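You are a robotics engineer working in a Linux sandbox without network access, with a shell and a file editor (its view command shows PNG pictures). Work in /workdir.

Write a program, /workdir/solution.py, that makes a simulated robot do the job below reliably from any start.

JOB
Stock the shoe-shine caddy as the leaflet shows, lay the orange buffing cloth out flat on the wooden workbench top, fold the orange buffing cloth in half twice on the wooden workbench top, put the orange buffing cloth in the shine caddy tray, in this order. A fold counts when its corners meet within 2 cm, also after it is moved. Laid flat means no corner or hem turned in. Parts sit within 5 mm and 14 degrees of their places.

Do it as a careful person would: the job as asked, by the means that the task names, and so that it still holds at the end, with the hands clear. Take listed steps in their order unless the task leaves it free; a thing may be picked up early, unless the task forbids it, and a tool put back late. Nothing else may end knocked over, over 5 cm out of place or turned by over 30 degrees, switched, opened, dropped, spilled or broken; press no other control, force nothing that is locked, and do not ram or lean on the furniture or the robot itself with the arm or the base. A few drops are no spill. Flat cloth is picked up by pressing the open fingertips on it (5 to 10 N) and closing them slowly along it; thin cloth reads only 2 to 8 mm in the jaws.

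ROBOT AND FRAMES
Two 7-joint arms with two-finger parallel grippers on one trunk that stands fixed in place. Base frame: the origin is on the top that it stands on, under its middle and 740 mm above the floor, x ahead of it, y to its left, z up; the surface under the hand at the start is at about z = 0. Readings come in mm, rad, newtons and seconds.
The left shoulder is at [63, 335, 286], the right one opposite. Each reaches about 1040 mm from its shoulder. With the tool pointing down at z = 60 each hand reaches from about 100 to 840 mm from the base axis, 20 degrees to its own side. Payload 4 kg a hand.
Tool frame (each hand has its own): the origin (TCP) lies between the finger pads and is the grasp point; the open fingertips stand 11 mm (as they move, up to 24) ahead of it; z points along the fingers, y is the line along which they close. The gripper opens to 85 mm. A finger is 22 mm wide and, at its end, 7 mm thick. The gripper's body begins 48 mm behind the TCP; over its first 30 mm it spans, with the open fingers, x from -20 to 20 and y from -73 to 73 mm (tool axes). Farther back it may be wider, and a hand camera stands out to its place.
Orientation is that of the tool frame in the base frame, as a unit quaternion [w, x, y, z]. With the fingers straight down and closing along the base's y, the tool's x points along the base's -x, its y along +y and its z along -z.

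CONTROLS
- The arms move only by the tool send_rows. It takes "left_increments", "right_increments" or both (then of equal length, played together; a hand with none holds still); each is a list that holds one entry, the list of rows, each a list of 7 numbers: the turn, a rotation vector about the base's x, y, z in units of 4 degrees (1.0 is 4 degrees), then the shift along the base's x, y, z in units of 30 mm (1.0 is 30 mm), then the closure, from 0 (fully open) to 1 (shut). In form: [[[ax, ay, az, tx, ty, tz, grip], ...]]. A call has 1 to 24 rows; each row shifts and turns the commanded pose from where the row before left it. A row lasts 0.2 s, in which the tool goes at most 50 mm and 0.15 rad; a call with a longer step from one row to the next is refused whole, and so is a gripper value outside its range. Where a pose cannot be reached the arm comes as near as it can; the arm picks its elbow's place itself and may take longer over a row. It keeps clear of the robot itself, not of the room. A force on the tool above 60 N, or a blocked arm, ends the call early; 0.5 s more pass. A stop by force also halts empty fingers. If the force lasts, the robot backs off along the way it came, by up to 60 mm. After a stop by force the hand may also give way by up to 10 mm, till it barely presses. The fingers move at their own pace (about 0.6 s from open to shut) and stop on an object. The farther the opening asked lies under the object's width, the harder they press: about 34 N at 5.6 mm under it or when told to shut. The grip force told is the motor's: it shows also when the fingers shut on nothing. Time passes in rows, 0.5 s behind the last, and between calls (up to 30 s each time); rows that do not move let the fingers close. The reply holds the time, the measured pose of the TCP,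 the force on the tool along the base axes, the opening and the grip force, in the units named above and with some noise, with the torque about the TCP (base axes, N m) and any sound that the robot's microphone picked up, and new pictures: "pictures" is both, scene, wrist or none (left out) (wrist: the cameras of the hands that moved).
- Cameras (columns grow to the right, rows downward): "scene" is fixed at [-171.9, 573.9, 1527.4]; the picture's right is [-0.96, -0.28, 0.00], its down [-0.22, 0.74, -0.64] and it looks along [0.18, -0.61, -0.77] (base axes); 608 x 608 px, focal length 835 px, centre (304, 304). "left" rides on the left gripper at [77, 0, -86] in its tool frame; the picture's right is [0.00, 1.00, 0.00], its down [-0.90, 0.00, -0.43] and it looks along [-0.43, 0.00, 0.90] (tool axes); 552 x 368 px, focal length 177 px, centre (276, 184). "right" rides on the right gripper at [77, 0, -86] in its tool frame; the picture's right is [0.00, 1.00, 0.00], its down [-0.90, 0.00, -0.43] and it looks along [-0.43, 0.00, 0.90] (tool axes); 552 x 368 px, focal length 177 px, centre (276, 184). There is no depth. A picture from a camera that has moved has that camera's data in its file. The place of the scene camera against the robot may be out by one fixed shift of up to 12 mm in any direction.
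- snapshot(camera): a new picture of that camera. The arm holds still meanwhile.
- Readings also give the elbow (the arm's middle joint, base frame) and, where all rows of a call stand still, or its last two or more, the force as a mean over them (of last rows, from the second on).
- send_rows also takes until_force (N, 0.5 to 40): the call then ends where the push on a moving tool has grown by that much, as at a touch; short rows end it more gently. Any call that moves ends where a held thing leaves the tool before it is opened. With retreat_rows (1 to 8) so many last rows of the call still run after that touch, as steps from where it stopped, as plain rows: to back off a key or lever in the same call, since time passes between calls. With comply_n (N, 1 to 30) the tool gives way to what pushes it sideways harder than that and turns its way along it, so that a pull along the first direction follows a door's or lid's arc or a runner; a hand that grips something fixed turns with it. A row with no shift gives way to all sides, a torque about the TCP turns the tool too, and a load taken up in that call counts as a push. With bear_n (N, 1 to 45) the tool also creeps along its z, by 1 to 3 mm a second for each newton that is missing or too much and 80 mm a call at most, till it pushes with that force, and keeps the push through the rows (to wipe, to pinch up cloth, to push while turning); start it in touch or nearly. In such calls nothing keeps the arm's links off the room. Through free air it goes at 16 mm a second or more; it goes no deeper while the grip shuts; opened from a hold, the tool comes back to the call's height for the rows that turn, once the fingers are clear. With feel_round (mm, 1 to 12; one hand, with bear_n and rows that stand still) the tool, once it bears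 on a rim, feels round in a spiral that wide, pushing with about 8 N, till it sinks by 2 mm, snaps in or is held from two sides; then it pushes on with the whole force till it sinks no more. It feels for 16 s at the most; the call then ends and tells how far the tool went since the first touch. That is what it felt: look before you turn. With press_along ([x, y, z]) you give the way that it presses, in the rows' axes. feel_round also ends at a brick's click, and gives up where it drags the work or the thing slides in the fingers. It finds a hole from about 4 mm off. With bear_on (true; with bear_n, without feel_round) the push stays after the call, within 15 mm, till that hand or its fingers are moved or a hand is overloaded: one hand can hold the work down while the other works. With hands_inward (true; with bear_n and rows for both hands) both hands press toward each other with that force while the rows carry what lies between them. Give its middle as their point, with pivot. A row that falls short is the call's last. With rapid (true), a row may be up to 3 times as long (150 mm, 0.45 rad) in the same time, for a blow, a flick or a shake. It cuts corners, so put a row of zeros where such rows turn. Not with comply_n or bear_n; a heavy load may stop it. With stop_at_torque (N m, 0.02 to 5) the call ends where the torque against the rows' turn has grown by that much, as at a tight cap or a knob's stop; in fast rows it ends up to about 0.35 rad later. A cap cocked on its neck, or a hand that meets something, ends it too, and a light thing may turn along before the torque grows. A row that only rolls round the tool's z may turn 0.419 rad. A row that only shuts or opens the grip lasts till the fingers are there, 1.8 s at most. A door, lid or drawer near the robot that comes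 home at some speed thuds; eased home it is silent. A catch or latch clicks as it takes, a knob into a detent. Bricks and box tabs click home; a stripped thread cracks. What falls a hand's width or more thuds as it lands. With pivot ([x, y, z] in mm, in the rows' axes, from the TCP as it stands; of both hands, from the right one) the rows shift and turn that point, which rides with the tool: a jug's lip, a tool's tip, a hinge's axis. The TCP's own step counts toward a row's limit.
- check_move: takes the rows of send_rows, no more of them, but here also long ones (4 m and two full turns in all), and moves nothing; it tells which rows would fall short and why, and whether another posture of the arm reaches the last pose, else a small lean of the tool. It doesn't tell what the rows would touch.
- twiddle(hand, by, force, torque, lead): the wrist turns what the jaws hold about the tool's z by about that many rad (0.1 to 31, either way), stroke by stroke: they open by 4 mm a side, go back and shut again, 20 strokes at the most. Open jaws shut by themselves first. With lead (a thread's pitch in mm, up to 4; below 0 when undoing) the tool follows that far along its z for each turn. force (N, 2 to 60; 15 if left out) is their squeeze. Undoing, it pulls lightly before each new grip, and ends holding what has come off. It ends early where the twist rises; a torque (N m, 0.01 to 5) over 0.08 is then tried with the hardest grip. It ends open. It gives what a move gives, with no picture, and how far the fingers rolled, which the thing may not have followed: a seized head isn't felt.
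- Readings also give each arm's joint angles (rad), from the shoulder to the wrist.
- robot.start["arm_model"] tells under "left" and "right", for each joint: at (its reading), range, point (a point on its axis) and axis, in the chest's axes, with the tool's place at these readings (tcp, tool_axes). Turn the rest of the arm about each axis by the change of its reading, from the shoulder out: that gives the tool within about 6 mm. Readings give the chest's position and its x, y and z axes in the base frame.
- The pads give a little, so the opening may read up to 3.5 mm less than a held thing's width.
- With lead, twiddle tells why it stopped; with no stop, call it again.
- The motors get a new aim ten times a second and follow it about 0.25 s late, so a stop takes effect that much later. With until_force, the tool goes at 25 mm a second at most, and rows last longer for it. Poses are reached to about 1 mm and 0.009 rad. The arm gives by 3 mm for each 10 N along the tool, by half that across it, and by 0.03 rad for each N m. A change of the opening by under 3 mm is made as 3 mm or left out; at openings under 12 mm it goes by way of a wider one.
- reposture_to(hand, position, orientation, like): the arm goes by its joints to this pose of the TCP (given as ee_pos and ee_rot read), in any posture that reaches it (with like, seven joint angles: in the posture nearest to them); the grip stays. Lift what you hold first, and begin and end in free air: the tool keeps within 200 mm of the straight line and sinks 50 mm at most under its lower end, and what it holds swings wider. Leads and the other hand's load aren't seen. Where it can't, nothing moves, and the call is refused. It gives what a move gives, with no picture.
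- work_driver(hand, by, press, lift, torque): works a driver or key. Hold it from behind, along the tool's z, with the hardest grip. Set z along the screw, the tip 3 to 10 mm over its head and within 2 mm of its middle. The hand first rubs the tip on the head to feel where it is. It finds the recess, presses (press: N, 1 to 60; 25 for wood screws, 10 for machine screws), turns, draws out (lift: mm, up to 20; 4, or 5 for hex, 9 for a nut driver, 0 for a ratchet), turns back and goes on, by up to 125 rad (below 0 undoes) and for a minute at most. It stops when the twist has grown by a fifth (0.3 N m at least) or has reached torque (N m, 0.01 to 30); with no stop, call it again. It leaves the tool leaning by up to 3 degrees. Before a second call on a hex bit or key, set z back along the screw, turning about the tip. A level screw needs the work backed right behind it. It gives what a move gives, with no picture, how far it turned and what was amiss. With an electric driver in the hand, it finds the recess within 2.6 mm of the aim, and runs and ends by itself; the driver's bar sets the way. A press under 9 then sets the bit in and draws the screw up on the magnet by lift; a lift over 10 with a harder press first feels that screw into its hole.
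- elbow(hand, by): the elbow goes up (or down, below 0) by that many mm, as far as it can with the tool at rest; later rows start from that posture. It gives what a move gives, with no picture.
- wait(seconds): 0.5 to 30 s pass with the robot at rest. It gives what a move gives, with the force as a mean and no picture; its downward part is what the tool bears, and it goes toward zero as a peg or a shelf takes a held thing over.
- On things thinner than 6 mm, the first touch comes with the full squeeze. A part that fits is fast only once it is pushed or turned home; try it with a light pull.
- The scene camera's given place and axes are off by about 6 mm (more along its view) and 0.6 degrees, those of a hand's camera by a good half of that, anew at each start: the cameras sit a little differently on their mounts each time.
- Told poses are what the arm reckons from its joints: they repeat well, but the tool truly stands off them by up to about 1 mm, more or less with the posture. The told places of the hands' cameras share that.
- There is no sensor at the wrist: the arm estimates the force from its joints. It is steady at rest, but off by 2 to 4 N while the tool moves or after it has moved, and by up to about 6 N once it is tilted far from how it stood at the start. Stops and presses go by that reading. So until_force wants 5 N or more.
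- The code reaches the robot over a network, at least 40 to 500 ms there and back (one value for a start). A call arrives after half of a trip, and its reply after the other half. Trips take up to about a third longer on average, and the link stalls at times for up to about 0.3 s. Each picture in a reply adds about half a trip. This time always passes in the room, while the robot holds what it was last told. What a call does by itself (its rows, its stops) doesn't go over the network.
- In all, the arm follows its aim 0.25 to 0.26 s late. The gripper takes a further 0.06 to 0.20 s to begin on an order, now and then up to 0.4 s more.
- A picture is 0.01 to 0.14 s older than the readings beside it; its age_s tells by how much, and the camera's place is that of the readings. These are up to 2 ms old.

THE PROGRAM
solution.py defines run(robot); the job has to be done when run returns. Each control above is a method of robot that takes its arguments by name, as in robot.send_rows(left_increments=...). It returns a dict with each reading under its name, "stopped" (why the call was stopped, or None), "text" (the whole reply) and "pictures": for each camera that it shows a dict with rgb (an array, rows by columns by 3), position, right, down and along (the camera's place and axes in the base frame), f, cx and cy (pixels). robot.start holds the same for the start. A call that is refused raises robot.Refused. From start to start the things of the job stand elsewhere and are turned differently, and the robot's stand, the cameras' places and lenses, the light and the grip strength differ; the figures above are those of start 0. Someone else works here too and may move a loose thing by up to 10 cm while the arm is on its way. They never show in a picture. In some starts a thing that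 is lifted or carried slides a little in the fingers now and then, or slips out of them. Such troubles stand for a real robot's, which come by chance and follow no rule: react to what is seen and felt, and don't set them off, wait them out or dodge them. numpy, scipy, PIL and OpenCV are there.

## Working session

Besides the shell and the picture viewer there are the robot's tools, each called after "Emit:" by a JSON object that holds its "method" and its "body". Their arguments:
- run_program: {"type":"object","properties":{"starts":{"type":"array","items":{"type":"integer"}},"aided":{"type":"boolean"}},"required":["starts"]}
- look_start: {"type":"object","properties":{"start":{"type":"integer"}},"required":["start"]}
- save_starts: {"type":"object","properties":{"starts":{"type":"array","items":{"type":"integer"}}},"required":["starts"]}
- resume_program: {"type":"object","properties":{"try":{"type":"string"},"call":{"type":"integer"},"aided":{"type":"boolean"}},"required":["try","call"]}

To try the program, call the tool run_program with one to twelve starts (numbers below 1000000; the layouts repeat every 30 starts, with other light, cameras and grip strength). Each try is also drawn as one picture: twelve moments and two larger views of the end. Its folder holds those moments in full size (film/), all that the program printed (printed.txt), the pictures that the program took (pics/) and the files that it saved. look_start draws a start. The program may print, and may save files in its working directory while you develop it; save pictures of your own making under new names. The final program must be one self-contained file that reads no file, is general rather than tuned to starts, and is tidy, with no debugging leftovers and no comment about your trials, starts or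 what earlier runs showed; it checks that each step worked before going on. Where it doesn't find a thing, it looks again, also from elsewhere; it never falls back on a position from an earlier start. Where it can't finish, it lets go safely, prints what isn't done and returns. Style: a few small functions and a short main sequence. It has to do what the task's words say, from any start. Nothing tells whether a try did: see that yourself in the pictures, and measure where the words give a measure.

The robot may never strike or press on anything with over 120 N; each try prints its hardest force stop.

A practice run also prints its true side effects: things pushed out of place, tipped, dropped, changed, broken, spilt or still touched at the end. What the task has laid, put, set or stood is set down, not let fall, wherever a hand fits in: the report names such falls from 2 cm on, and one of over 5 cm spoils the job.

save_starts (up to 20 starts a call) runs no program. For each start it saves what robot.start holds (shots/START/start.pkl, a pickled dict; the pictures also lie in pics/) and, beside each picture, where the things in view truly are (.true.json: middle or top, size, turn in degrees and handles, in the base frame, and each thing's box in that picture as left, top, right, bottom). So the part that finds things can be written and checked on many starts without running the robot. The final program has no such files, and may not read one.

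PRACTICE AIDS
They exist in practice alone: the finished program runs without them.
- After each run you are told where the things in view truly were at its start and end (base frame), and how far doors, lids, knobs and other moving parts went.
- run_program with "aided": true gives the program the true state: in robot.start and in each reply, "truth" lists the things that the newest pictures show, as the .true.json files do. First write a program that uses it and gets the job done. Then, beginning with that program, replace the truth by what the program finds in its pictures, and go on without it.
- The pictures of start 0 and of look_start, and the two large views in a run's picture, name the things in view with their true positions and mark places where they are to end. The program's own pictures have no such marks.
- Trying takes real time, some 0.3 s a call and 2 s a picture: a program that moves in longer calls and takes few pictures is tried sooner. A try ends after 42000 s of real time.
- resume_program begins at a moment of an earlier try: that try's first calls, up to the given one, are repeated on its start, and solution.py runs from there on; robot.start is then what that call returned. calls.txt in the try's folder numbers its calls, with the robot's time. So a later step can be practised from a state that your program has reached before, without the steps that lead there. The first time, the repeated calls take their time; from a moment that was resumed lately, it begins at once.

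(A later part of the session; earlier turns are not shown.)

```bash
cd /workdir; sed -n 1,520p dev/p5_cloth.py
```

```text
# ---------------------------------------------------------------- seeing the cloth

SHORT, LONG = 294.0, 315.0
CLOTH = (SHORT * LONG) ** 0.5
SHARP = 9.5  # a corner of which more than this is missing from the outline is turned in
PATIENCE = 7000  # seconds after which no new try at the cloth is begun
FOUR_LAYERS = 3.6  # the shut fingers read more than this on four layers, and less on three


def cloth_outline(view, bench):
    """The largest orange patch on the bench or in the tray, as evenly spaced points that run anticlockwise round it."""
    image = ((view.tones - bench.wood) @ np.float32([1, 0.6, 0, 0])) * view.free
    for z in (3, 24):
        orange = cv2.GaussianBlur(view.at(image, PLAN.points + UP * (z - 3)), (0, 0), 0.6) * bench.top
        mask = largest_patch(ndimage.binary_opening(orange > 0.3, iterations=6))
        if mask.sum() * PLAN.cell ** 2 < 0.05 * CLOTH ** 2:
            return None
        if not in_caddy(bench.caddy, PLAN.points[mask].mean(0)):
            break
    mask = largest_patch(ndimage.binary_opening(orange > (0.42 + z / 150) * np.median(orange[mask]), iterations=2))
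    contour = max(cv2.findContours(mask.astype(np.uint8), cv2.RETR_EXTERNAL, cv2.CHAIN_APPROX_NONE)[0], key=len)
    ring = PLAN.place(ndimage.gaussian_filter1d(contour[:, 0].astype(float), 1.0, axis=0, mode='wrap'))
    run = np.r_[0, np.cumsum(np.linalg.norm(np.roll(ring, -1, 0) - ring, axis=1))]
    even = np.arange(0, run[-1], 2.0)
    ring = np.stack([np.interp(even, run[:-1], ring[:, k], period=run[-1]) for k in range(3)], 1)
    return ring if area_of(ring) > 0 else ring[::-1]


def area_of(ring):
    return np.cross(ring, np.roll(ring, -1, 0))[:, 2].sum() / 2


def tips_of(ring):
    """The outline's points that stick out: the index of each, its inward bearing and its odds of being a corner."""
    def opening(near, far):
        ahead, behind = np.roll(ring, -far, 0) - np.roll(ring, -near, 0), np.roll(ring, far, 0) - np.roll(ring, near, 0)
        return np.arctan2(np.cross(ahead, behind)[:, 2], dot(ahead, behind)) % (2 * np.pi), ahead

    sharp, (wide, ahead) = opening(0, 12)[0], opening(4, 16)
    odds = 2.5 - 1.6 * np.maximum(sharp, 1.6) + 0.3 * np.exp(-((wide - np.pi / 2) / 0.4) ** 2)
    picks = np.flatnonzero((sharp == ndimage.minimum_filter1d(sharp, 21, mode='wrap')) & (sharp < max(2.6, sharp.min() + 0.1)))
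    return [(k, bearing(ahead[k]) + wide[k] / 2, odds[k]) for k in picks]


def hem_odds(ring, first, last):
    """The log odds that two tips are the corners of one hem: best if they are sharp and a long straight edge joins them."""
    edge = min((np.roll(ring, -i, 0)[:(j - i) % len(ring) + 1] for i, j in permutations((first[0], last[0]))), key=len)
    length, bent = np.linalg.norm(edge[-1] - edge[0]), np.ptp(edge @ np.cross(UP, unit(edge[-1] - edge[0])))
    return first[2] + last[2] + min(length, 290) / 80 - max(length - LONG - 3, 0) / 10 - 0.9 * np.log(bent + 3) - 9 * (length < 160)


def side_of(ring, a, b, reach):
    """The straight line, as a point and a direction, that the outline follows from near a to near b."""
    way = unit(b - a)
    share, off = (ring - a) @ way / np.linalg.norm(b - a), (ring - a) @ np.cross(UP, way)
    near = ring[(abs(off) < reach) & (abs(share - 0.5) < 0.42)]
    if len(near) < 15:
        return a, way
    return near.mean(0), np.linalg.svd(near - near.mean(0), full_matrices=False)[2][0]


class Sheet:
    """The cloth's outline, with the four-sided figure that fits it and how far the two differ."""

    def __init__(self, ring):
        corners = np.array([at_height(p, 3) for p in cv2.boxPoints(cv2.minAreaRect(ring[:, :2].astype(np.float32)))])
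        corners = corners if area_of(corners) > 0 else corners[::-1]
        for reach in (30, 14, 8):
            sides = [side_of(ring, corners[k - 1], corners[k], reach) for k in range(4)]
            corners = np.array([p + d * np.cross(q - p, e)[2] / (np.cross(d, e)[2] + 1e-9)
                                for (p, d), (q, e) in zip(sides, sides[1:] + sides[:1])])
        edges = np.roll(corners, -1, 0) - corners
        self.ring, self.corners, self.middle = ring, corners, ring.mean(0)
        self.share, self.sides = area_of(ring) / CLOTH ** 2, np.linalg.norm(edges, axis=1)
        self.blunt = np.linalg.norm(ring - corners[:, None], axis=-1).min(1)
        off = abs(np.cross(unit(edges), ring[:, None] - corners)[..., 2])
        self.ragged = np.array([off[off.argmin(1) == k, k].max(initial=0) for k in range(4)])
        self.lacking = self.short_of([SHORT, LONG])
        self.flaws = self.lacking + 2 * np.maximum(self.ragged - 7, 0)

    def short_of(self, size):
        return min((np.tile(pair, 2) - self.sides for pair in permutations(size)), key=np.linalg.norm)

    def fits(self, size, under, over, blunt, ragged):
        """Whether the outline is a rectangle of that size, within these limits."""
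        lacking = self.short_of(size)
        return -over < lacking.min() and lacking.max() < under and self.blunt.max() < blunt and self.ragged.max() < ragged

    def is_whole(self, lacking, blunt, ragged):
        return self.fits([SHORT, LONG], lacking, 25, blunt, ragged)

    def is_flat(self):
        return self.is_whole(14, SHARP, 11)

    def side(self, k):
        return self.corners[[k, (k + 1) % 4]]

    def axis(self, way):
        """The back and the front end of the middle line or diagonal that points that way."""
        lines = [(ends[k - 2], ends[k]) for ends in (self.corners, (self.corners + np.roll(self.corners, 1, 0)) / 2) for k in range(4)]
        return max(lines, key=lambda ends: unit(ends[1] - ends[0]) @ way)


def look_down(hands, bench, point, height):
    """Takes a picture with the right hand's camera that high over the point."""
    left, right = hands
    turns = np.arange(-2, 3) * np.pi / 4
    rot = turn(LEANS)[:, None] @ pointing(bearing(right.shoulder - point) + turns)
    pos = at_height(point, height) - rot @ [162 - height / 4, 0, -86]
    merit = np.minimum(right.room(pos, rot, OPEN, bench.solids + [left.at_rest()]), 20) * 3
    best = np.unravel_index((merit - 100 * abs(rot[..., 2, 0]) - 20 * abs(rot[..., 2, 1]) - 4 * abs(turns)).argmax(), merit.shape)
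    take_places(hands, {right: (pos[best], rot[best])})
    return right.look()


def find_cloth(hands, bench, guess, height=525):
    """Looks down on the cloth from over its middle."""
    others = [bench.middle + bench.frame.axes @ [u, v, 0] for u, v in ((0, 0), (0, -200), (300, -200))]
    for _ in range(6):
        ring = cloth_outline(look_down(hands, bench, guess, height), bench)
        if ring is not None and np.linalg.norm((ring.mean(0) - guess)[:2]) < 70:
            return Sheet(ring)
        if ring is None and not others:
            break
        guess = others.pop(0) if ring is None else ring.mean(0)
    raise Unfinished('the cloth is not to be seen')


def measure_brink(hands, bench):
    """Gives the left hand a resting place well away from the brink, and measures the bench's edge there from close by."""
    left, brink = hands[0], bench.brink
    rests = [(at_height(left.shoulder + 320 * heading(angle), 430), pointing(angle + 2.17)) for angle in np.radians([-90, -60, -30])]
    left.rest = max(rests, key=lambda rest: 20 * min(left.room(*rest, OPEN, bench.solids), 10) + min(
        np.linalg.norm((rest[0] - place)[:2]) for place in (brink.origin, bench.middle)))
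    view, edge = look_down(hands, bench, brink.world([-40, 0, 0]), 420), line([0, -80, 0], [0, 80, 0], 40)
    (by,), _ = fit_edges(lambda x: [view.drawn(placed(edge, brink.axes, brink.world([x[0], 0, 0])))], [0], [20], [view.edges], (9, 4, 2))
    note('brink', bench.caddy.local(brink.world([by, 0, 0])), _)
    bench.brink = Frame(*brink.world([by, 0, 0])[:2], brink.yaw)


# ---------------------------------------------------------------- carrying the cloth

class Pinch:
    """A place to pinch: the point where the ridge comes to stand, its bearing and the opening to start from.

    Slant is the angle between the ridge and the cloth's trail when it is laid; leeway lists other turns that will do.
    With a sweep, one finger stays put and the other comes to it in that direction.
    """

    def __init__(self, point, ridge, gap, slant=np.pi / 2, leeway=(), sweep=0 * UP, level=0):
        self.point, self.ridge, self.gap = at_height(point, level + 1), ridge, gap
        self.slant, self.turns, self.sweep = slant, np.r_[0, leeway], sweep

    def moved(self, old, new):
        """The same pinch once the cloth has gone from one frame to another."""
        return Pinch(new.world(old.local(self.point)), self.ridge + new.yaw - old.yaw, self.gap, self.slant, self.turns[1:])


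class Carry:
    """A way to move the cloth: each hand's poses, from over its pinch, through the pinch, along its track."""

    def __init__(self, merit, *holds):
        self.merit, self.gap = merit, holds[0][1].gap
        self.poses = {hand: (pos, rot) for hand, _, pos, rot in holds}
        self.still = {hand: np.sign(rot[1, :, 1] @ pinch.sweep) for hand, pinch, _, rot in holds}
        self.lane, self.size, self.taut, self.pressed = None, None, False, False

    def at(self, k, up=0.0):
        return {hand: (pos[k] + UP * up, rot[k]) for hand, (pos, rot) in self.poses.items()}

    def rest(self, first):
        return [self.at(k) for k in range(first, len(next(iter(self.poses.values()))[0]))]

    def span(self, k):
        (a, _), (b, _) = self.poses.values()
        return np.linalg.norm(a[k] - b[k])

    def widen(self, by, first):
        (a, _), (b, _) = self.poses.values()
        step = unit((a - b)[first:] * [1, 1, 0]) * by / 2
        a[first:] += step
        b[first:] -= step


def pinch_poses(hand, pinch, solids):
    """The poses in which the fingertips can stand on the cloth: their yaws, places, axes and merits."""
    turns, halves, pitches = np.array(list(product(pinch.turns, (0, np.pi), np.linspace(-0.6, 0.6, 7)))).T
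    yaws = pinch.ridge + turns + halves
    rot = pointing(yaws, pitches)
    pos = pinch.point - pinch.gap / 2 * pinch.sweep - tip_ahead(pinch.gap) * rot[..., 2] + times(11 * abs(np.sin(pitches)) + 1, UP)
    room = np.min([hand.room(pos + UP * up, rot, pinch.gap, solids) for up in (0, 80)], axis=0)
    merit = np.minimum(room, 25) - 50 * abs(pitches) - 25 * abs(turns)
    return [values[room > 6] for values in (yaws, pos, rot, merit)]


def holds_for(hand, pinch, track, solids, other=None):
    """A hand's best ways to pinch and then to follow a track (points, and the cloth's turns and leans there).

    On a track with leans the hand moves as one with the cloth. On others it leans to gain room, also from the other
    hand, whose pinch and track are then given.
    """
    firm = len(track) > 2
    points, others = (np.r_[[at_height(job[0].point, HOVER)], job[1][0]] for job in ((pinch, track), other or (pinch, track)))
    yaws, pos, rot, merit = pinch_poses(hand, pinch, solids + [hand_over(other[0].point)] if other and not firm else solids)
    if not len(yaws):
        return pos, rot, merit
    wanted = pointing(yaws[:, None] + np.r_[0, track[1]])
    _, rots, room = hand.eased(points, wanted, solids + [hand_over(others[:, None, None])] if other else solids, tip_ahead(0), 20)
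    if firm:
        rots[:, 1:] = wanted[:, 1:] = turn(track[2]) @ turn(times(track[1], UP)) @ rot[:, None]
        room = hand.room(points - tip_ahead(0) * rots[..., 2], rots, 20, solids)
    leaning, room = arccos(dot(rots[..., 2], wanted[..., 2])), room.min(1)
    pos, rot = np.insert(points - tip_ahead(0) * rots[..., 2], 1, pos, axis=1), np.insert(rots, 1, rot, axis=1)
    swivel, twist = abs(np.diff(hand.posture(pos, rot)[1][..., [4, 6]], axis=1)).T
    merit = merit + np.minimum(room, 25) - 20 * (leaning.mean(1) + leaning[:, -1]) - 6 * firm * swivel.sum(0)
    merit = np.where((room > 5) & (twist.max(0) < np.pi), merit, -np.inf)
    best = [k for k in np.argsort(-merit) if merit[k] > -np.inf and (firm or merit[k] == merit[yaws == yaws[k]].max())]
    return pos[best], rot[best], merit[best]


def hand_over(point):
    return Solid(point + UP * 230, [60, 0, 170])


def carries_for(hands, pinches, tracks, solids):
    """The ways in which one hand for each pinch can take it along its track."""
    jobs, found, gap = list(zip(pinches, tracks)), [], pinches[0].gap
    if len(jobs) == 1:
        return [Carry(merit, (hand, pinches[0], pos, rot)) for hand in hands for pos, rot, merit in zip(
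            *holds_for(hand, *jobs[0], solids + [other.at_rest() for other in hands if other is not hand]))]
    for first, second in (hands, hands[::-1]):
        if unit(first.shoulder - second.shoulder) @ unit(tracks[0][0][-1] - tracks[1][0][-1]) < -0.3:
            continue
        a = holds_for(first, *jobs[0], solids, jobs[1])
        b = holds_for(second, *jobs[1], solids, jobs[0]) if len(a[2]) else a
        if len(b[2]):
            room = apart(first.balls(a[0][:, None], a[1][:, None], gap), second.balls(b[0], b[1], gap)).min(-1)
            merit = a[2][:, None] + b[2] + 0.6 * np.minimum(room, 70)
            i, j = np.unravel_index(np.where(room > 15, merit, -np.inf).argmax(), merit.shape)
            if room[i, j] > 15:
                found.append(Carry(merit[i, j], (first, pinches[0], a[0][i], a[1][i]), (second, pinches[1], b[0][j], b[1][j])))
    return found


def touches_for(hands, pinches, solids):
    return carries_for(hands, pinches, [(pinch.point[None] + 60 * UP, [0]) for pinch in pinches], solids)


def lanes_on(bench, ahead, turns, shifts=(0, -50, 50)):
    """Places to lay cloth, as (merit, frame): it is drawn in along the frame's x and its held edge ends at the origin."""
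    return [(-abs(by) / 5, Frame(*(bench.middle + ahead * heading(yaw) + by * bench.frame.axes[:, 1])[:2], yaw))
            for yaw in bench.frame.yaw + np.radians(turns) for by in shifts]


def trailing(hang, drop, roll=0.0):
    """The way that lays hanging cloth out flat, as rows of place along the lane, height and roll of the hands.

    The hem touches down at a glancing angle. Rolling the fingers back keeps the lower layers from landing short.
    """
    return np.array([[-hang - 90, hang + 14, roll], [-0.95 * hang - 15, 0.92 * hang - 6, roll], [-0.5 * hang - 15, 0.45 * hang, roll],
                     [-25, 28, roll], [0, drop, roll]])


def tracks_to(lane, pinches, laying):
    """How the pinches, the left one first, lift the cloth and lay it in the lane; and how far it swings."""
    leans = times(np.r_[0, 0, laying[0, 2] / 2, laying[:, 2]], lane.axes[:, 1])
    laying, left, right = lane.world(laying[:, [0, 2, 1]] * [1, 0, 1]), pinches[0].point, pinches[-1].point
    middle, over, high = at_height((left + right) / 2, 0), at_height(laying[0], 0), UP * (laying[0, 2] + 10)
    centres = np.r_[[middle + 40 * UP, middle + high, (middle + over) / 2 + high], laying]
    shares, tracks = np.interp(np.arange(len(centres)), [1, 3], [0, 1]), []
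    swung = wrapped(lane.yaw + np.pi / 2 - bearing(left - right)) if len(pinches) == 2 else 0
    for side, pinch in zip((1, -1), pinches):
        turned = swung + wrapped(lane.yaw + np.pi + side * pinch.slant - pinch.ridge - swung)
        across = np.linalg.norm(left - right) * heading(lane.yaw + np.pi / 2 + (shares - 1) * swung)
        tracks.append((centres + side * across / 2, shares * turned, leans)[:2 + leans.any()])
    return tracks, swung


def carries_to(lanes, hands, pinches, laying, bench):
    """The ways to lay the cloth in these lanes. Of two pinches, the first ends on the left."""
    found = []
    for merit, lane in lanes if all(bench.brink.local(pinch.point)[0] < -30 for pinch in pinches) else []:
        tracks, swung = tracks_to(lane, pinches, laying)
        for carry in carries_for(hands, pinches, tracks, bench.solids) if abs(swung) < (1.2 if laying[0, 2] else 2.2) else []:
            carry.merit, carry.lane = carry.merit + merit - 8 * abs(tracks[0][1][-1]), lane
            found.append(carry)
    return found


def get_ready(hands, carries):
    """Takes the hands over the pinches of the best carry that the arms can follow, and returns it."""
    for carry in sorted(carries, key=lambda carry: -carry.merit)[:8]:
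        if take_places(hands, carry.at(0)) and can_move(*carry.rest(1)):
            return carry
    return None


def holds_cloth(hand):
    return hand.opening == 0 and 0.6 < hand.gap < 25


def press_on(carry, force=8):
    """Sets the fingertips on the cloth. Returns whether they got there."""
    for hand in carry.poses:
        hand.opening = carry.gap
    return move(carry.at(1, up=80), carry.at(1, up=25), carry.at(1, up=10), carry.at(1, up=4)) and grip(list(carry.poses), carry.gap, rows=4, bear_n=force)


def stroke(carry, opening, force):
    """Opens or shuts fingers that press on the cloth."""
    paths, gaps = {}, {}
    for hand, still in carry.still.items():
        gaps[hand] = np.linspace(hand.opening, opening, int(abs(opening - hand.opening) / 6) + 2)[1:]
        aside = times(still * (hand.opening - gaps[hand]) / 2, hand.rot[:, 1])
        ahead = times(np.maximum(tip_ahead(hand.opening) - tip_ahead(gaps[hand]), 0), hand.rot[:, 2])
        paths[hand] = [(pos, hand.rot) for pos in hand.pos + aside + ahead]
    return send(paths, gaps, bear_n=force)


def lift_off(hands):
    """Lifts fingertips that have stroked the cloth apart. They come back a little, since stretched cloth clings to them."""
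    shift(hands, 7 * UP, step=4)
    middle, opening, shares = np.mean([hand.pos for hand in hands], axis=0), hands[0].opening, np.linspace(0.2, 1, 5)
    gaps = np.maximum(opening - 22 * shares, min(opening, 34))
    send({hand: [(hand.pos + UP * (5 * share + tip_ahead(gap) - tip_ahead(opening)) + 14 * share * (not opening) * unit(middle - hand.pos),
                  hand.rot) for share, gap in zip(shares, gaps)] for hand in hands}, {hand: gaps for hand in hands})
    shift(hands, 24 * UP, step=8)


def pinch_up(carry):
    """Presses the open fingertips on the cloth, shuts them and lifts a little."""
    if press_on(carry):
        stroke(carry, 0, 8)
        shift(carry.poses, UP * 15, step=10)


def tauten(carry):
    """Draws the hands apart till the cloth between them is straight, and widens the rest of the carry to match."""
    a, b = carry.poses
    way, before, slack = unit((a.pos - b.pos) * [1, 1, 0]), a.force - b.force, 300 - carry.span(5)
    move({a: (a.pos + way * slack / 2, a.rot), b: (b.pos - way * slack / 2, b.rot)}, step=2.5, until_force=7)
    pull = max(0.0, (before - a.force + b.force) @ way / 2)
    carry.widen((a.pos - b.pos) @ way - carry.span(5) - 0.6 * pull, 5)


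def lay_down(carry):
    """Pinches the cloth, lifts it, lets it come to rest, lays it and lets go. Returns whether it stayed in hand."""
    hands = list(carry.poses)
    pinch_up(carry)
    note('carry', carry)
    if carry.taut:
        carry.widen(min(230 - carry.span(5), 0), 3)
    done = all(holds_cloth(hand) for hand in hands) and move(*carry.rest(2)[:4], step=28)
    for hand in hands * done:
        hand.raise_elbow()
    if done and carry.taut:
        tauten(carry)
    done = done and move(*[carry.at(5)] * 6)
    note('hang', carry)
    done = done and move(*carry.rest(6), step=16)
    if not done and any(holds_cloth(hand) and hand.pos[2] > 70 for hand in hands):
        move(*carry.rest(2)[-2:], step=24)
    note('laid', carry)
    if done and carry.pressed and move(carry.at(-1, up=-6)) and grip(hands, 0, rows=4, bear_n=6) and stroke(carry, carry.gap + 8, 6):
        lift_off(hands)
    else:
        grip(hands, 36, 3)
        shift(hands, UP * 36, step=12)
    note('open', carry)
    return done


# ---------------------------------------------------------------- spreading, folding and putting away

def corner_pinches(sheet, pair, flip):
    """Pinches on two tips of the outline, first the one that is to end on the left."""
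    a, b = (Pinch(sheet.ring[k] + 28 * heading(inward), inward, 48, np.pi / 4 + flip * np.pi / 2, (-0.5, 0.5)) for k, inward, _ in pair)
    return (b, a) if (np.cross(a.point - b.point, heading(a.ridge) + heading(b.ridge))[2] > 0) == flip else (a, b)


def spreads(hands, bench, sheet, held, flip):
    """The ways to hang the cloth up by two likely corners, other than those last held, and lay it out, perhaps flipped.

    If the best two are out of reach, places are preferred that bring them within it.
    """
    def worth(pair):
        again = sum(np.linalg.norm((sheet.ring[tip[0]] - point)[:2]) < 60 for tip in pair for point in held)
        return 100 * (hem_odds(sheet.ring, *pair) - 0.3 * again ** 2)

    found, wanted = [], None
    for pair in sorted(combinations(tips_of(sheet.ring), 2), key=worth, reverse=True)[:4]:
        if worth(pair) < -170 or found and worth(pair) + 150 < max(carry.merit for carry in found):
            break
        (left, right), lanes = corner_pinches(sheet, pair, flip), lanes_on(bench, 130, (90, -90))
        if wanted and not flip:
            now = Frame(*(left.point + right.point)[:2] / 2, bearing(left.point - right.point) - np.pi / 2)
            lanes += [(merit + 60, lane) for merit, lane in lanes + lanes_on(bench, 130, (60, -60, 120, -120), (0, -70))
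                      if touches_for(hands, [pinch.moved(now, lane) for pinch in wanted], bench.solids)]
        for carry in carries_to(lanes, hands, [left, right], trailing(280, 22 if flip else 14), bench):
            carry.merit, carry.taut, carry.pressed = carry.merit + worth(pair), True, not flip
            found.append(carry)
        wanted = wanted or not found and (left, right)
    return found


def drags(hands, bench, sheet, held, top_only):
    """The ways to lift a heap by a likely corner, best the one that trailed farthest, and to trail it out.

    A narrow pinch well within the edges takes only the top one of several layers.
    """
    def worth(tip):
        return 100 * tip[2] + min((np.linalg.norm(sheet.ring[tip[0]] - point) for point in held), default=0) / 2

    (depth, gap), found = (42, 36) if top_only else (29, 48), []
    path = np.array([[-380, 390, 0], [-330, 350, 0], [-200, 200, 0], [-30, 30, 0], [0, 14, 0]])
    for tip in sorted(tips_of(sheet.ring), key=worth, reverse=True)[:4]:
        point = sheet.ring[tip[0]] + depth * heading(tip[1])
        pinch = Pinch(point, tip[1], gap, 0, (-0.8, 0.8), level=18 * in_caddy(bench.caddy, point))
        for carry in carries_to(lanes_on(bench, 160, (90, -90)), hands, [pinch], path, bench):
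            carry.merit, carry.pressed = carry.merit + worth(tip), True
            found.append(carry)
    return found


def wipe(hands, bench, start, end):
    """Pins the cloth with one fingertip and wipes it out flat with the other, which is held a little higher."""
    gap, out = np.linalg.norm(end - start), unit(end - start)
    pinch = Pinch(start, bearing(out) + np.pi / 2, gap, sweep=-out, level=20 * in_caddy(bench.caddy, start))
    carry = get_ready(hands, touches_for(hands, [pinch], bench.solids))
    if carry:
        (hand, (pos, rot)), = carry.poses.items()
        carry.gap, pos[1] = 0, pos[1] - out * gap / 2 + (tip_ahead(gap) - tip_ahead(0)) * rot[1, :, 2]
        rot[1] = turn(0.05 * np.cross(out, UP)) @ rot[1]
        note('wipe', end, -out, hand, 0)
        if press_on(carry, 6):
            stroke(carry, gap, 6)
        lift_off([hand])
        note('wipe', end, -out, hand, 2)
    rise(hands, bench.solids)


def wipe_corner(hands, bench, sheet, k):
    corner, flap = sheet.corners[k], np.clip(sheet.blunt[k], 24, 34)
    edge = sheet.ring[np.linalg.norm(sheet.ring - corner, axis=1).argmin()]
    inward = unit(sheet.middle - corner)
    inward = unit(edge - corner) if (edge - corner) @ inward > 10 else inward
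    wipe(hands, bench, edge + (flap + 24) * inward, edge - min(flap, 58 - flap) * inward)


def tug(hands, bench, a, b):
    """Presses the shut fingertips on the two ends of a hem and strokes outward, which draws its pleats out."""
    along = unit(b - a)
    for inset in (18, 55, 95):
        spots = [Pinch(corner + inset * np.cross(UP, along) + 24 * way, bearing(way), 0, leeway=np.array([1, -1, 2]) * np.pi / 4)
                 for corner, way in ((a, along), (b, -along))]
        carry = get_ready(hands, touches_for(hands, spots, bench.solids))
        if carry:
            break
    if carry and press_on(carry, 6):
        move({hand: (hand.pos - 16 * heading(spot.ridge), hand.rot) for hand, spot in zip(carry.poses, spots)}, step=3, bear_n=5)
        lift_off(hands)
    rise(hands, bench.solids)


def wipe_corners(hands, bench, sheet, held):
    """Wipes out the corners that are blunt, and those that were held if a side falls short there."""
    rough = [k for k in range(4) if sheet.blunt[k] > SHARP or max(sheet.lacking[[k - 1, k]]) > 15 and any(
        np.linalg.norm(sheet.corners[k] - point) < 70 for point in held)]
    for k in rough:
        wipe_corner(hands, bench, sheet, k)
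    if rough:
        sheet = find_cloth(hands, bench, sheet.middle)
        note('flat', sheet, 'w')
    return sheet


def tug_hems(hands, bench, sheet):
    """Tugs the hems that are short or ragged, the worst first, for as long as that helps."""
    stubborn = []
    for _ in range(7):
        sides = [sheet.side(k) for k in np.argsort(-sheet.flaws) if sheet.flaws[k] > 8 and all(
            np.linalg.norm(sheet.side(k).mean(0) - point) > 80 for point in stubborn)]
        if not sides or len(stubborn) + sheet.is_flat() > 1 or not sheet.is_whole(60, 15, 26):
            break
        tug(hands, bench, *sides[0])
        before, sheet = sheet, find_cloth(hands, bench, sheet.middle)
        note('flat', sheet, 't')
        if sheet.flaws.sum() > before.flaws.sum() - 4:
            stubborn.append(sides[0].mean(0))
    return sheet


def smooth(hands, bench, sheet, held):
    """Wipes out the corners and tugs the hems of a cloth that lies nearly flat, for as long as it gains by that."""
    before = 0
    while sheet.share > before + 0.01 and sheet.is_whole(70, 45, 45):
        before, sheet, held = sheet.share, tug_hems(hands, bench, wipe_corners(hands, bench, sheet, held)), []
        if sheet.is_flat():
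            break
    return sheet


def stalled(shares):
    """Whether spreading has ceased to open the cloth."""
    return any(len(shares) > n and max(shares[-n:]) < min(shares[-n - 1] + 0.06, limit) for n, limit in ((3, 0.62), (5, 0.8)))


def flatten(hands, bench, sheet):
    """Spreads and smooths the cloth till its outline is that of the whole square.

    A heap, or cloth that stays doubled, is drawn out first. A corner that stays turned under is flipped to the top.
    """
    held, shares, heaps, dog_ears = [], [], 0, 0
    while hands[1].time < PATIENCE:
        shares, heaps = shares + [sheet.share], (heaps + 1) * (sheet.share < 0.28)
        dog_ears = (dog_ears + 1) * (sheet.is_whole(30, 60, 45) and sheet.blunt.max() > SHARP)
        carry = not heaps and not stalled(shares) and get_ready(
            hands, dog_ears % 4 == 3 and spreads(hands, bench, sheet, held, flip=True) or spreads(hands, bench, sheet, held, flip=False))
```

```bash
cd /workdir; sed -n 520,700p dev/p5_cloth.py; cat dev/p6_main.py; cat dev/p0_head.py
```

```text
            hands, dog_ears % 4 == 3 and spreads(hands, bench, sheet, held, flip=True) or spreads(hands, bench, sheet, held, flip=False))
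        if not carry:
            carry, shares = get_ready(hands, drags(hands, bench, sheet, held, top_only=heaps % 5 > 2 or stalled(shares))), []
        require(carry, 'no edge of the cloth is within reach')
        done = lay_down(carry)
        held = [pos for pos, _ in carry.at(-1 if done else 1).values()]
        rise(hands, bench.solids)
        sheet = find_cloth(hands, bench, carry.lane.world([-CLOTH / 2, 0, 0]) if done else sheet.middle)
        note('flat', sheet, ('Fs'[carry.pressed] if carry.taut else 'dD'[carry.gap == 36]) + 'x' * (not done))
        sheet = smooth(hands, bench, sheet, held)
        if sheet.is_flat():
            return sheet
    raise Unfinished('the cloth does not lie flat')


def fold_once(hands, bench, sheet):
    """Lifts the cloth by the ends of a middle line and lays it down doubled. Returns the strip and the way its hems face."""
    lanes = [(merit - 40 * abs(lane.axes[:, 0] @ bench.brink.axes[:, 0]), lane) for merit, lane in lanes_on(bench, 75, range(0, 360, 30), (0, -60, -110))]
    carries = []
    for k, roll in product(range(4), (0.4, 0.2, 0)):
        ends = sheet.side(k).mean(0), sheet.side(k - 2).mean(0)
        pinches = [Pinch(end + 14 * unit(other - end), bearing(other - end), 40) for end, other in permutations(ends)]
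        laying = trailing((sheet.sides[k] - 40) / 2 + 6, 12, roll)
        for carry in carries_to([(merit + 200 * roll, lane) for merit, lane in lanes], hands, pinches, laying, bench):
            carry.size = (SHORT / 2, LONG) if sheet.sides[[k, k - 2]].mean() < sheet.sides.mean() else (LONG / 2, SHORT)
            carries.append(carry)
    carry = get_ready(hands, carries)
    require(carry and lay_down(carry), 'the cloth did not stay in hand for its first fold')
    rise(hands, bench.solids)
    strip = find_cloth(hands, bench, carry.lane.world([-65, 0, 0]))
    note('f1', strip, carry.lane)
    require(strip.fits(carry.size, 15, 9, 12, 11), 'the corners of the first fold do not meet')
    return strip, -carry.lane.axes[:, 0]


# ---------------------------------------------------------------- at the bench's edge

# Rows of the fingertips' place and the hand's roll.
TAKING = [(110, 0, 230, 0.55), (90, 0, 100, 1.0), (60, 0, 4, 1.4), (-18, 0, 4, 1.4)]
FOLDING = [(0, 0, 14, 1.15), (-10, 0, 30, 0.8), (-45, 0, 66, 0.2), (-68, 0, 84, -0.05), (-96, 0, 84, -0.3), (-124, 0, 54, -0.65),
           (-150, 0, 29, -0.8)]
LIFTING = [(0, 0, 14, 1.15), (-8, 0, 50, 0.9), (-55, 0, 160, 0.4), (-110, 0, 330, 0)]
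STOWING = [(-290, -50, 365, 0.3), (-255, -48, 275, 0.4), (-200, -30, 210, 0.55), (-110, -8, 125, 0.75), (-30, 0, 62, 0.85),
           (0, 0, 47, 0.85)]


def slides(hands, bench, middle, out, stations):
    """The ways to press on the middle of folded cloth and slide it through stations, each a place by the brink and a turn."""
    pinch = Pinch(middle, bearing(out) + np.pi / 2, 70, level=4)
    stations = [(*bench.brink.local(middle)[:2], 0)] + stations
    x, y, turns = np.concatenate([np.linspace(a, b, 4)[1:] for a, b in zip(stations, stations[1:])]).T
    points = bench.brink.world(np.c_[x, y, 0 * x + pinch.point[2]])
    return carries_for(hands, [pinch], [(points, turns, 0 * points)], bench.solids)


def slide(carry):
    (hand, (pos, rot)), = carry.poses.items()
    if press_on(carry, 7):
        for place, axes in zip(pos[2:], rot[2:]):
            move({hand: (at_height(place, hand.pos[2]), axes)}, step=14, angle=0.06, bear_n=6)
    shift([hand], 30 * UP, step=10)
    return rot[-1] @ rot[1].T


def bring_to_brink(hands, bench, sheet, out, overhang):
    """Turns and slides folded cloth till the side or corner that points that way overhangs the bench's edge.

    Returns the frame in which to grip it, the cloth's length behind the grip and its length in the grip.
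    """
    brink, length = bench.brink, 0
    for _ in range(7):
        back, front = sheet.axis(out)
        out, length = unit(front - back), np.linalg.norm(front - back) if brink.local(front)[0] < 0 or not length else length
        angle, (x, y, _) = wrapped(brink.yaw - bearing(out)), brink.local(back + length * out)
        if abs(angle) < 0.1 and abs(x - overhang) < 5 and abs(y) < 8:
            return Frame(*(back + (length + 4 - x) * out)[:2], bearing(out)), length + 4 - x, x - 4
        middle = back + length / 2 * out
        halt = max(brink.local(middle)[0], -200 - length / 2)
        ways = [[(halt, 0, angle), (overhang - length / 2, 0, angle)]] if abs(angle) < 0.4 else []
        ways += [[(min(halt, limit), 0, share * angle)] for share in (1, 0.5) for limit in (-180, -260, -340)]
        carry = next(filter(None, (get_ready(hands, slides(hands, bench, middle, out, way)) for way in ways)), None)
        require(carry, 'the folded cloth is out of reach')
        out = slide(carry) @ out
        rise(hands, bench.solids)
        (pos, _), = carry.at(-1).values()
        sheet = find_cloth(hands, bench, pos, 180 + length)
        note('slid', sheet, brink)
    raise Unfinished('the folded cloth does not slide to the edge of the bench')


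def rolled(frame, rows, facing, pitch=0.0):
    """The poses for rows of the fingertips' place in the frame and of the roll that points them back along its x."""
    rows = np.array(rows, float)
    rots = turn(times(rows[:, 3], frame.axes[:, 1])) @ pointing(frame.yaw + facing * np.pi / 2, pitch)
    return list(zip(frame.world(rows[:, :3]) - tip_ahead(0) * rots[..., 2], rots))


def ease_of(hand, poses, solids):
    """The room that a way leaves, less a toll if the wrist comes near its stop or has to go right round."""
    pos, rot = poses_along(hand, poses)
    twist = hand.posture(pos, rot)[1][:, 6]
    return min(hand.room(pos, rot, 10, solids).min(), 15) - 30 * max(*abs(twist), 2.4) - 100 * (np.ptp(twist) > 4.5)


def follow(hand, poses, **options):
    return move(*({hand: pose} for pose in poses), **options)


def shut_upward(hand):
    """Shuts the fingers so that the lower tip rises straight up, behind any cloth that droops over it."""
    gaps, lower = np.linspace(OPEN, 0, 15)[1:], -np.sign(hand.rot[2, 1]) * hand.rot[:, 1]
    tips = times(tip_ahead(gaps) - tip_ahead(OPEN), hand.rot[:, 2]) + times((gaps - OPEN) / 2, lower)
    return send({hand: [(hand.pos - at_height(tip, 0), hand.rot) for tip in tips]}, {hand: gaps})


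def take_by_faces(hand, ways, solids):
    """Grips the cloth that overhangs the bench, on the easiest of these ways that the arm can follow, and goes that way."""
    hand.opening = OPEN
    for way in sorted(ways, key=lambda way: -ease_of(hand, way, solids))[:5]:
        if swing(hand, *way[0]) and can_move(*({hand: pose} for pose in way[1:])):
            held = follow(hand, way[1:len(TAKING) - 1], step=20) and follow(hand, way[len(TAKING) - 1:len(TAKING)], step=20)
            held = held and shut_upward(hand) and holds_cloth(hand)
            note('at', 'grip', CTX['bench'].brink)
            return held and follow(hand, way[len(TAKING):], step=20, angle=0.06) and holds_cloth(hand)
    return False


def slip_out(hand, solids):
    grip([hand], 16, 3)
    shift([hand], -45 * hand.rot[:, 2], step=8)
    rise([hand], solids)


def fold_again(hands, bench, strip, hems):
    """Takes one end of the strip at the bench's edge and lays it on the other. Returns the packet and the way its loose corners face."""
    right, hem_side = hands[1], np.sign(hems @ bench.brink.axes[:, 1] + 0.01)
    frame, behind, depth = bring_to_brink(hands, bench, strip, hem_side * np.cross(hems, UP), 25)
    rows = np.add(TAKING + FOLDING + [(depth - behind - 3, 0, 15, -0.8)], [0, 12 * hem_side, 0, 0])
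    pitches = np.where(rows[:, 2] > 80, 0.03, 0.015)  # the wrist has to lean clear of its own shoulder
    ways = [rolled(frame, rows, facing, size * side * pitches) for size, side, facing in product(range(1, 12), (1, -1), (1, -1))]
    require(take_by_faces(right, ways, bench.solids), 'the second fold did not come off')
    note('at', 'f2', bench.brink)
    slip_out(right, bench.solids)
    packet = find_cloth(hands, bench, frame.world([75 - behind, 0, 0]), 400)
    note('f2', packet, bench.brink)
    require(packet.fits([SHORT / 2, LONG / 2], 16, 10, 12, 11), 'the corners of the second fold do not meet')
    return packet, frame.axes @ [-1, hem_side, 0]


def stow(hands, bench, packet, tips):
    """Takes the four loose corners together at the bench's edge, and trails the packet into the tray along a diagonal."""
    look_for_caddy(hands[1], bench)
    right, tray = hands[1], bench.caddy.world(TRAY)
    frame, behind, depth = bring_to_brink(hands, bench, packet, tips, 32)
    lanes = [Frame(*(tray + (behind - depth) / 2 * heading(yaw))[:2], yaw) for yaw in bench.caddy.yaw + np.radians([135, 45, -135, -45])]
    down = max((rolled(lane, STOWING, facing) for lane in lanes for facing in (1, -1)), key=lambda way: ease_of(right, way, bench.solids))
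    require(take_by_faces(right, [rolled(frame, TAKING + LIFTING, facing) for facing in (1, -1)], bench.solids)
            and right.gap > FOUR_LAYERS, 'the four corners did not come up together')
    halfway = right.shoulder + 300 * heading(np.mean([bearing(pos - right.shoulder) for pos in (right.pos, down[0][0])]))
    require(swing(right, at_height(halfway, 370), right.way((right.pos, right.rot), down[0], [0.5])[0][1]) and swing(right, *down[0])
            and follow(right, [down[1]] * 8, step=20) and right.gap > FOUR_LAYERS, 'the folded cloth did not get to the tray')
    note('at', 'hang', lanes[0])
    follow(right, down[2:], step=16)
    note('at', 'laid', lanes[0])
    slip_out(right, bench.solids)
    packet = find_cloth(hands, bench, tray, 400)
    note('f3', packet, lanes[0])
    inside = abs(bench.caddy.local(packet.ring) - TRAY)[:, :2].max() < 108
    require(inside and packet.fits([SHORT / 2, LONG / 2], 22, 11, 14, 12), 'the cloth does not lie neatly in the tray')


# ---------------------------------------------------------------- the job

def let_go(hands, bench):
    """Sets down cloth that is still in hand, and lifts the hands clear."""
    for hand in hands:
        if holds_cloth(hand) and hand.pos[2] > 120:
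            down = pointing(bearing(hand.shoulder - bench.middle))
            travel(hand, hand.eased(at_height(bench.middle, 50), down, bench.solids)[:2], bench.solids, high=True)
        if hand.opening < 16:
            slip_out(hand, bench.solids)
    rise(hands, bench.solids)


def put_cloth_away(hands, bench):
    """Lays the cloth flat, folds it twice and stows it; after a step that fails, it begins again."""
    measure_brink(hands, bench)
    for _ in range(8):
        try:
            sheet = flatten(hands, bench, find_cloth(hands, bench, bench.middle + 220 * bench.brink.axes[:, 0]))
            strip, hems = fold_once(hands, bench, sheet)
            packet, tips = fold_again(hands, bench, strip, hems)
            return stow(hands, bench, packet, tips)
        except (Unfinished, hands[1].robot.Refused) as trouble:
            let_go(hands, bench)
            require(hands[1].time < PATIENCE, f'{trouble}, and it is not folded and in the tray')
            print(f'Beginning again, since {trouble}.')
    raise Unfinished('the cloth is not folded and in the tray')


def run(robot):
    hands = [Hand(robot, side) for side in ('left', 'right')]
    try:
        bench = survey(hands)
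        stock_caddy(hands[1], bench)
        place = bench.leaflet
        try:
            slide_leaflet(hands, bench, Frame(*bench.frame.world([170, 345, 0])[:2], bench.frame.yaw), 50)
            put_cloth_away(hands, bench)
        finally:
            slide_leaflet(hands, bench, place, 20)
        print('The caddy is stocked, and the folded cloth lies in its tray.')
    except (Unfinished, robot.Refused) as trouble:
        print(f'Not done: {trouble}.')
"""Stocks the shoe-shine caddy, then lays the buffing cloth flat, folds it twice and puts it in the tray.

Lengths are in mm and angles in rad, in the robot's base frame unless a name says otherwise.
"""
from contextlib import suppress
from itertools import combinations, permutations, product, takewhile

import cv2
import numpy as np
from scipy import ndimage
from scipy.spatial.transform import Rotation

UP = np.array([0.0, 0.0, 1.0])
EDGE_STRENGTH = 0.5
OPEN = 85.0
UPPER_ARM, FOREARM, HAND = 421.0, 314.0, 310.0
```

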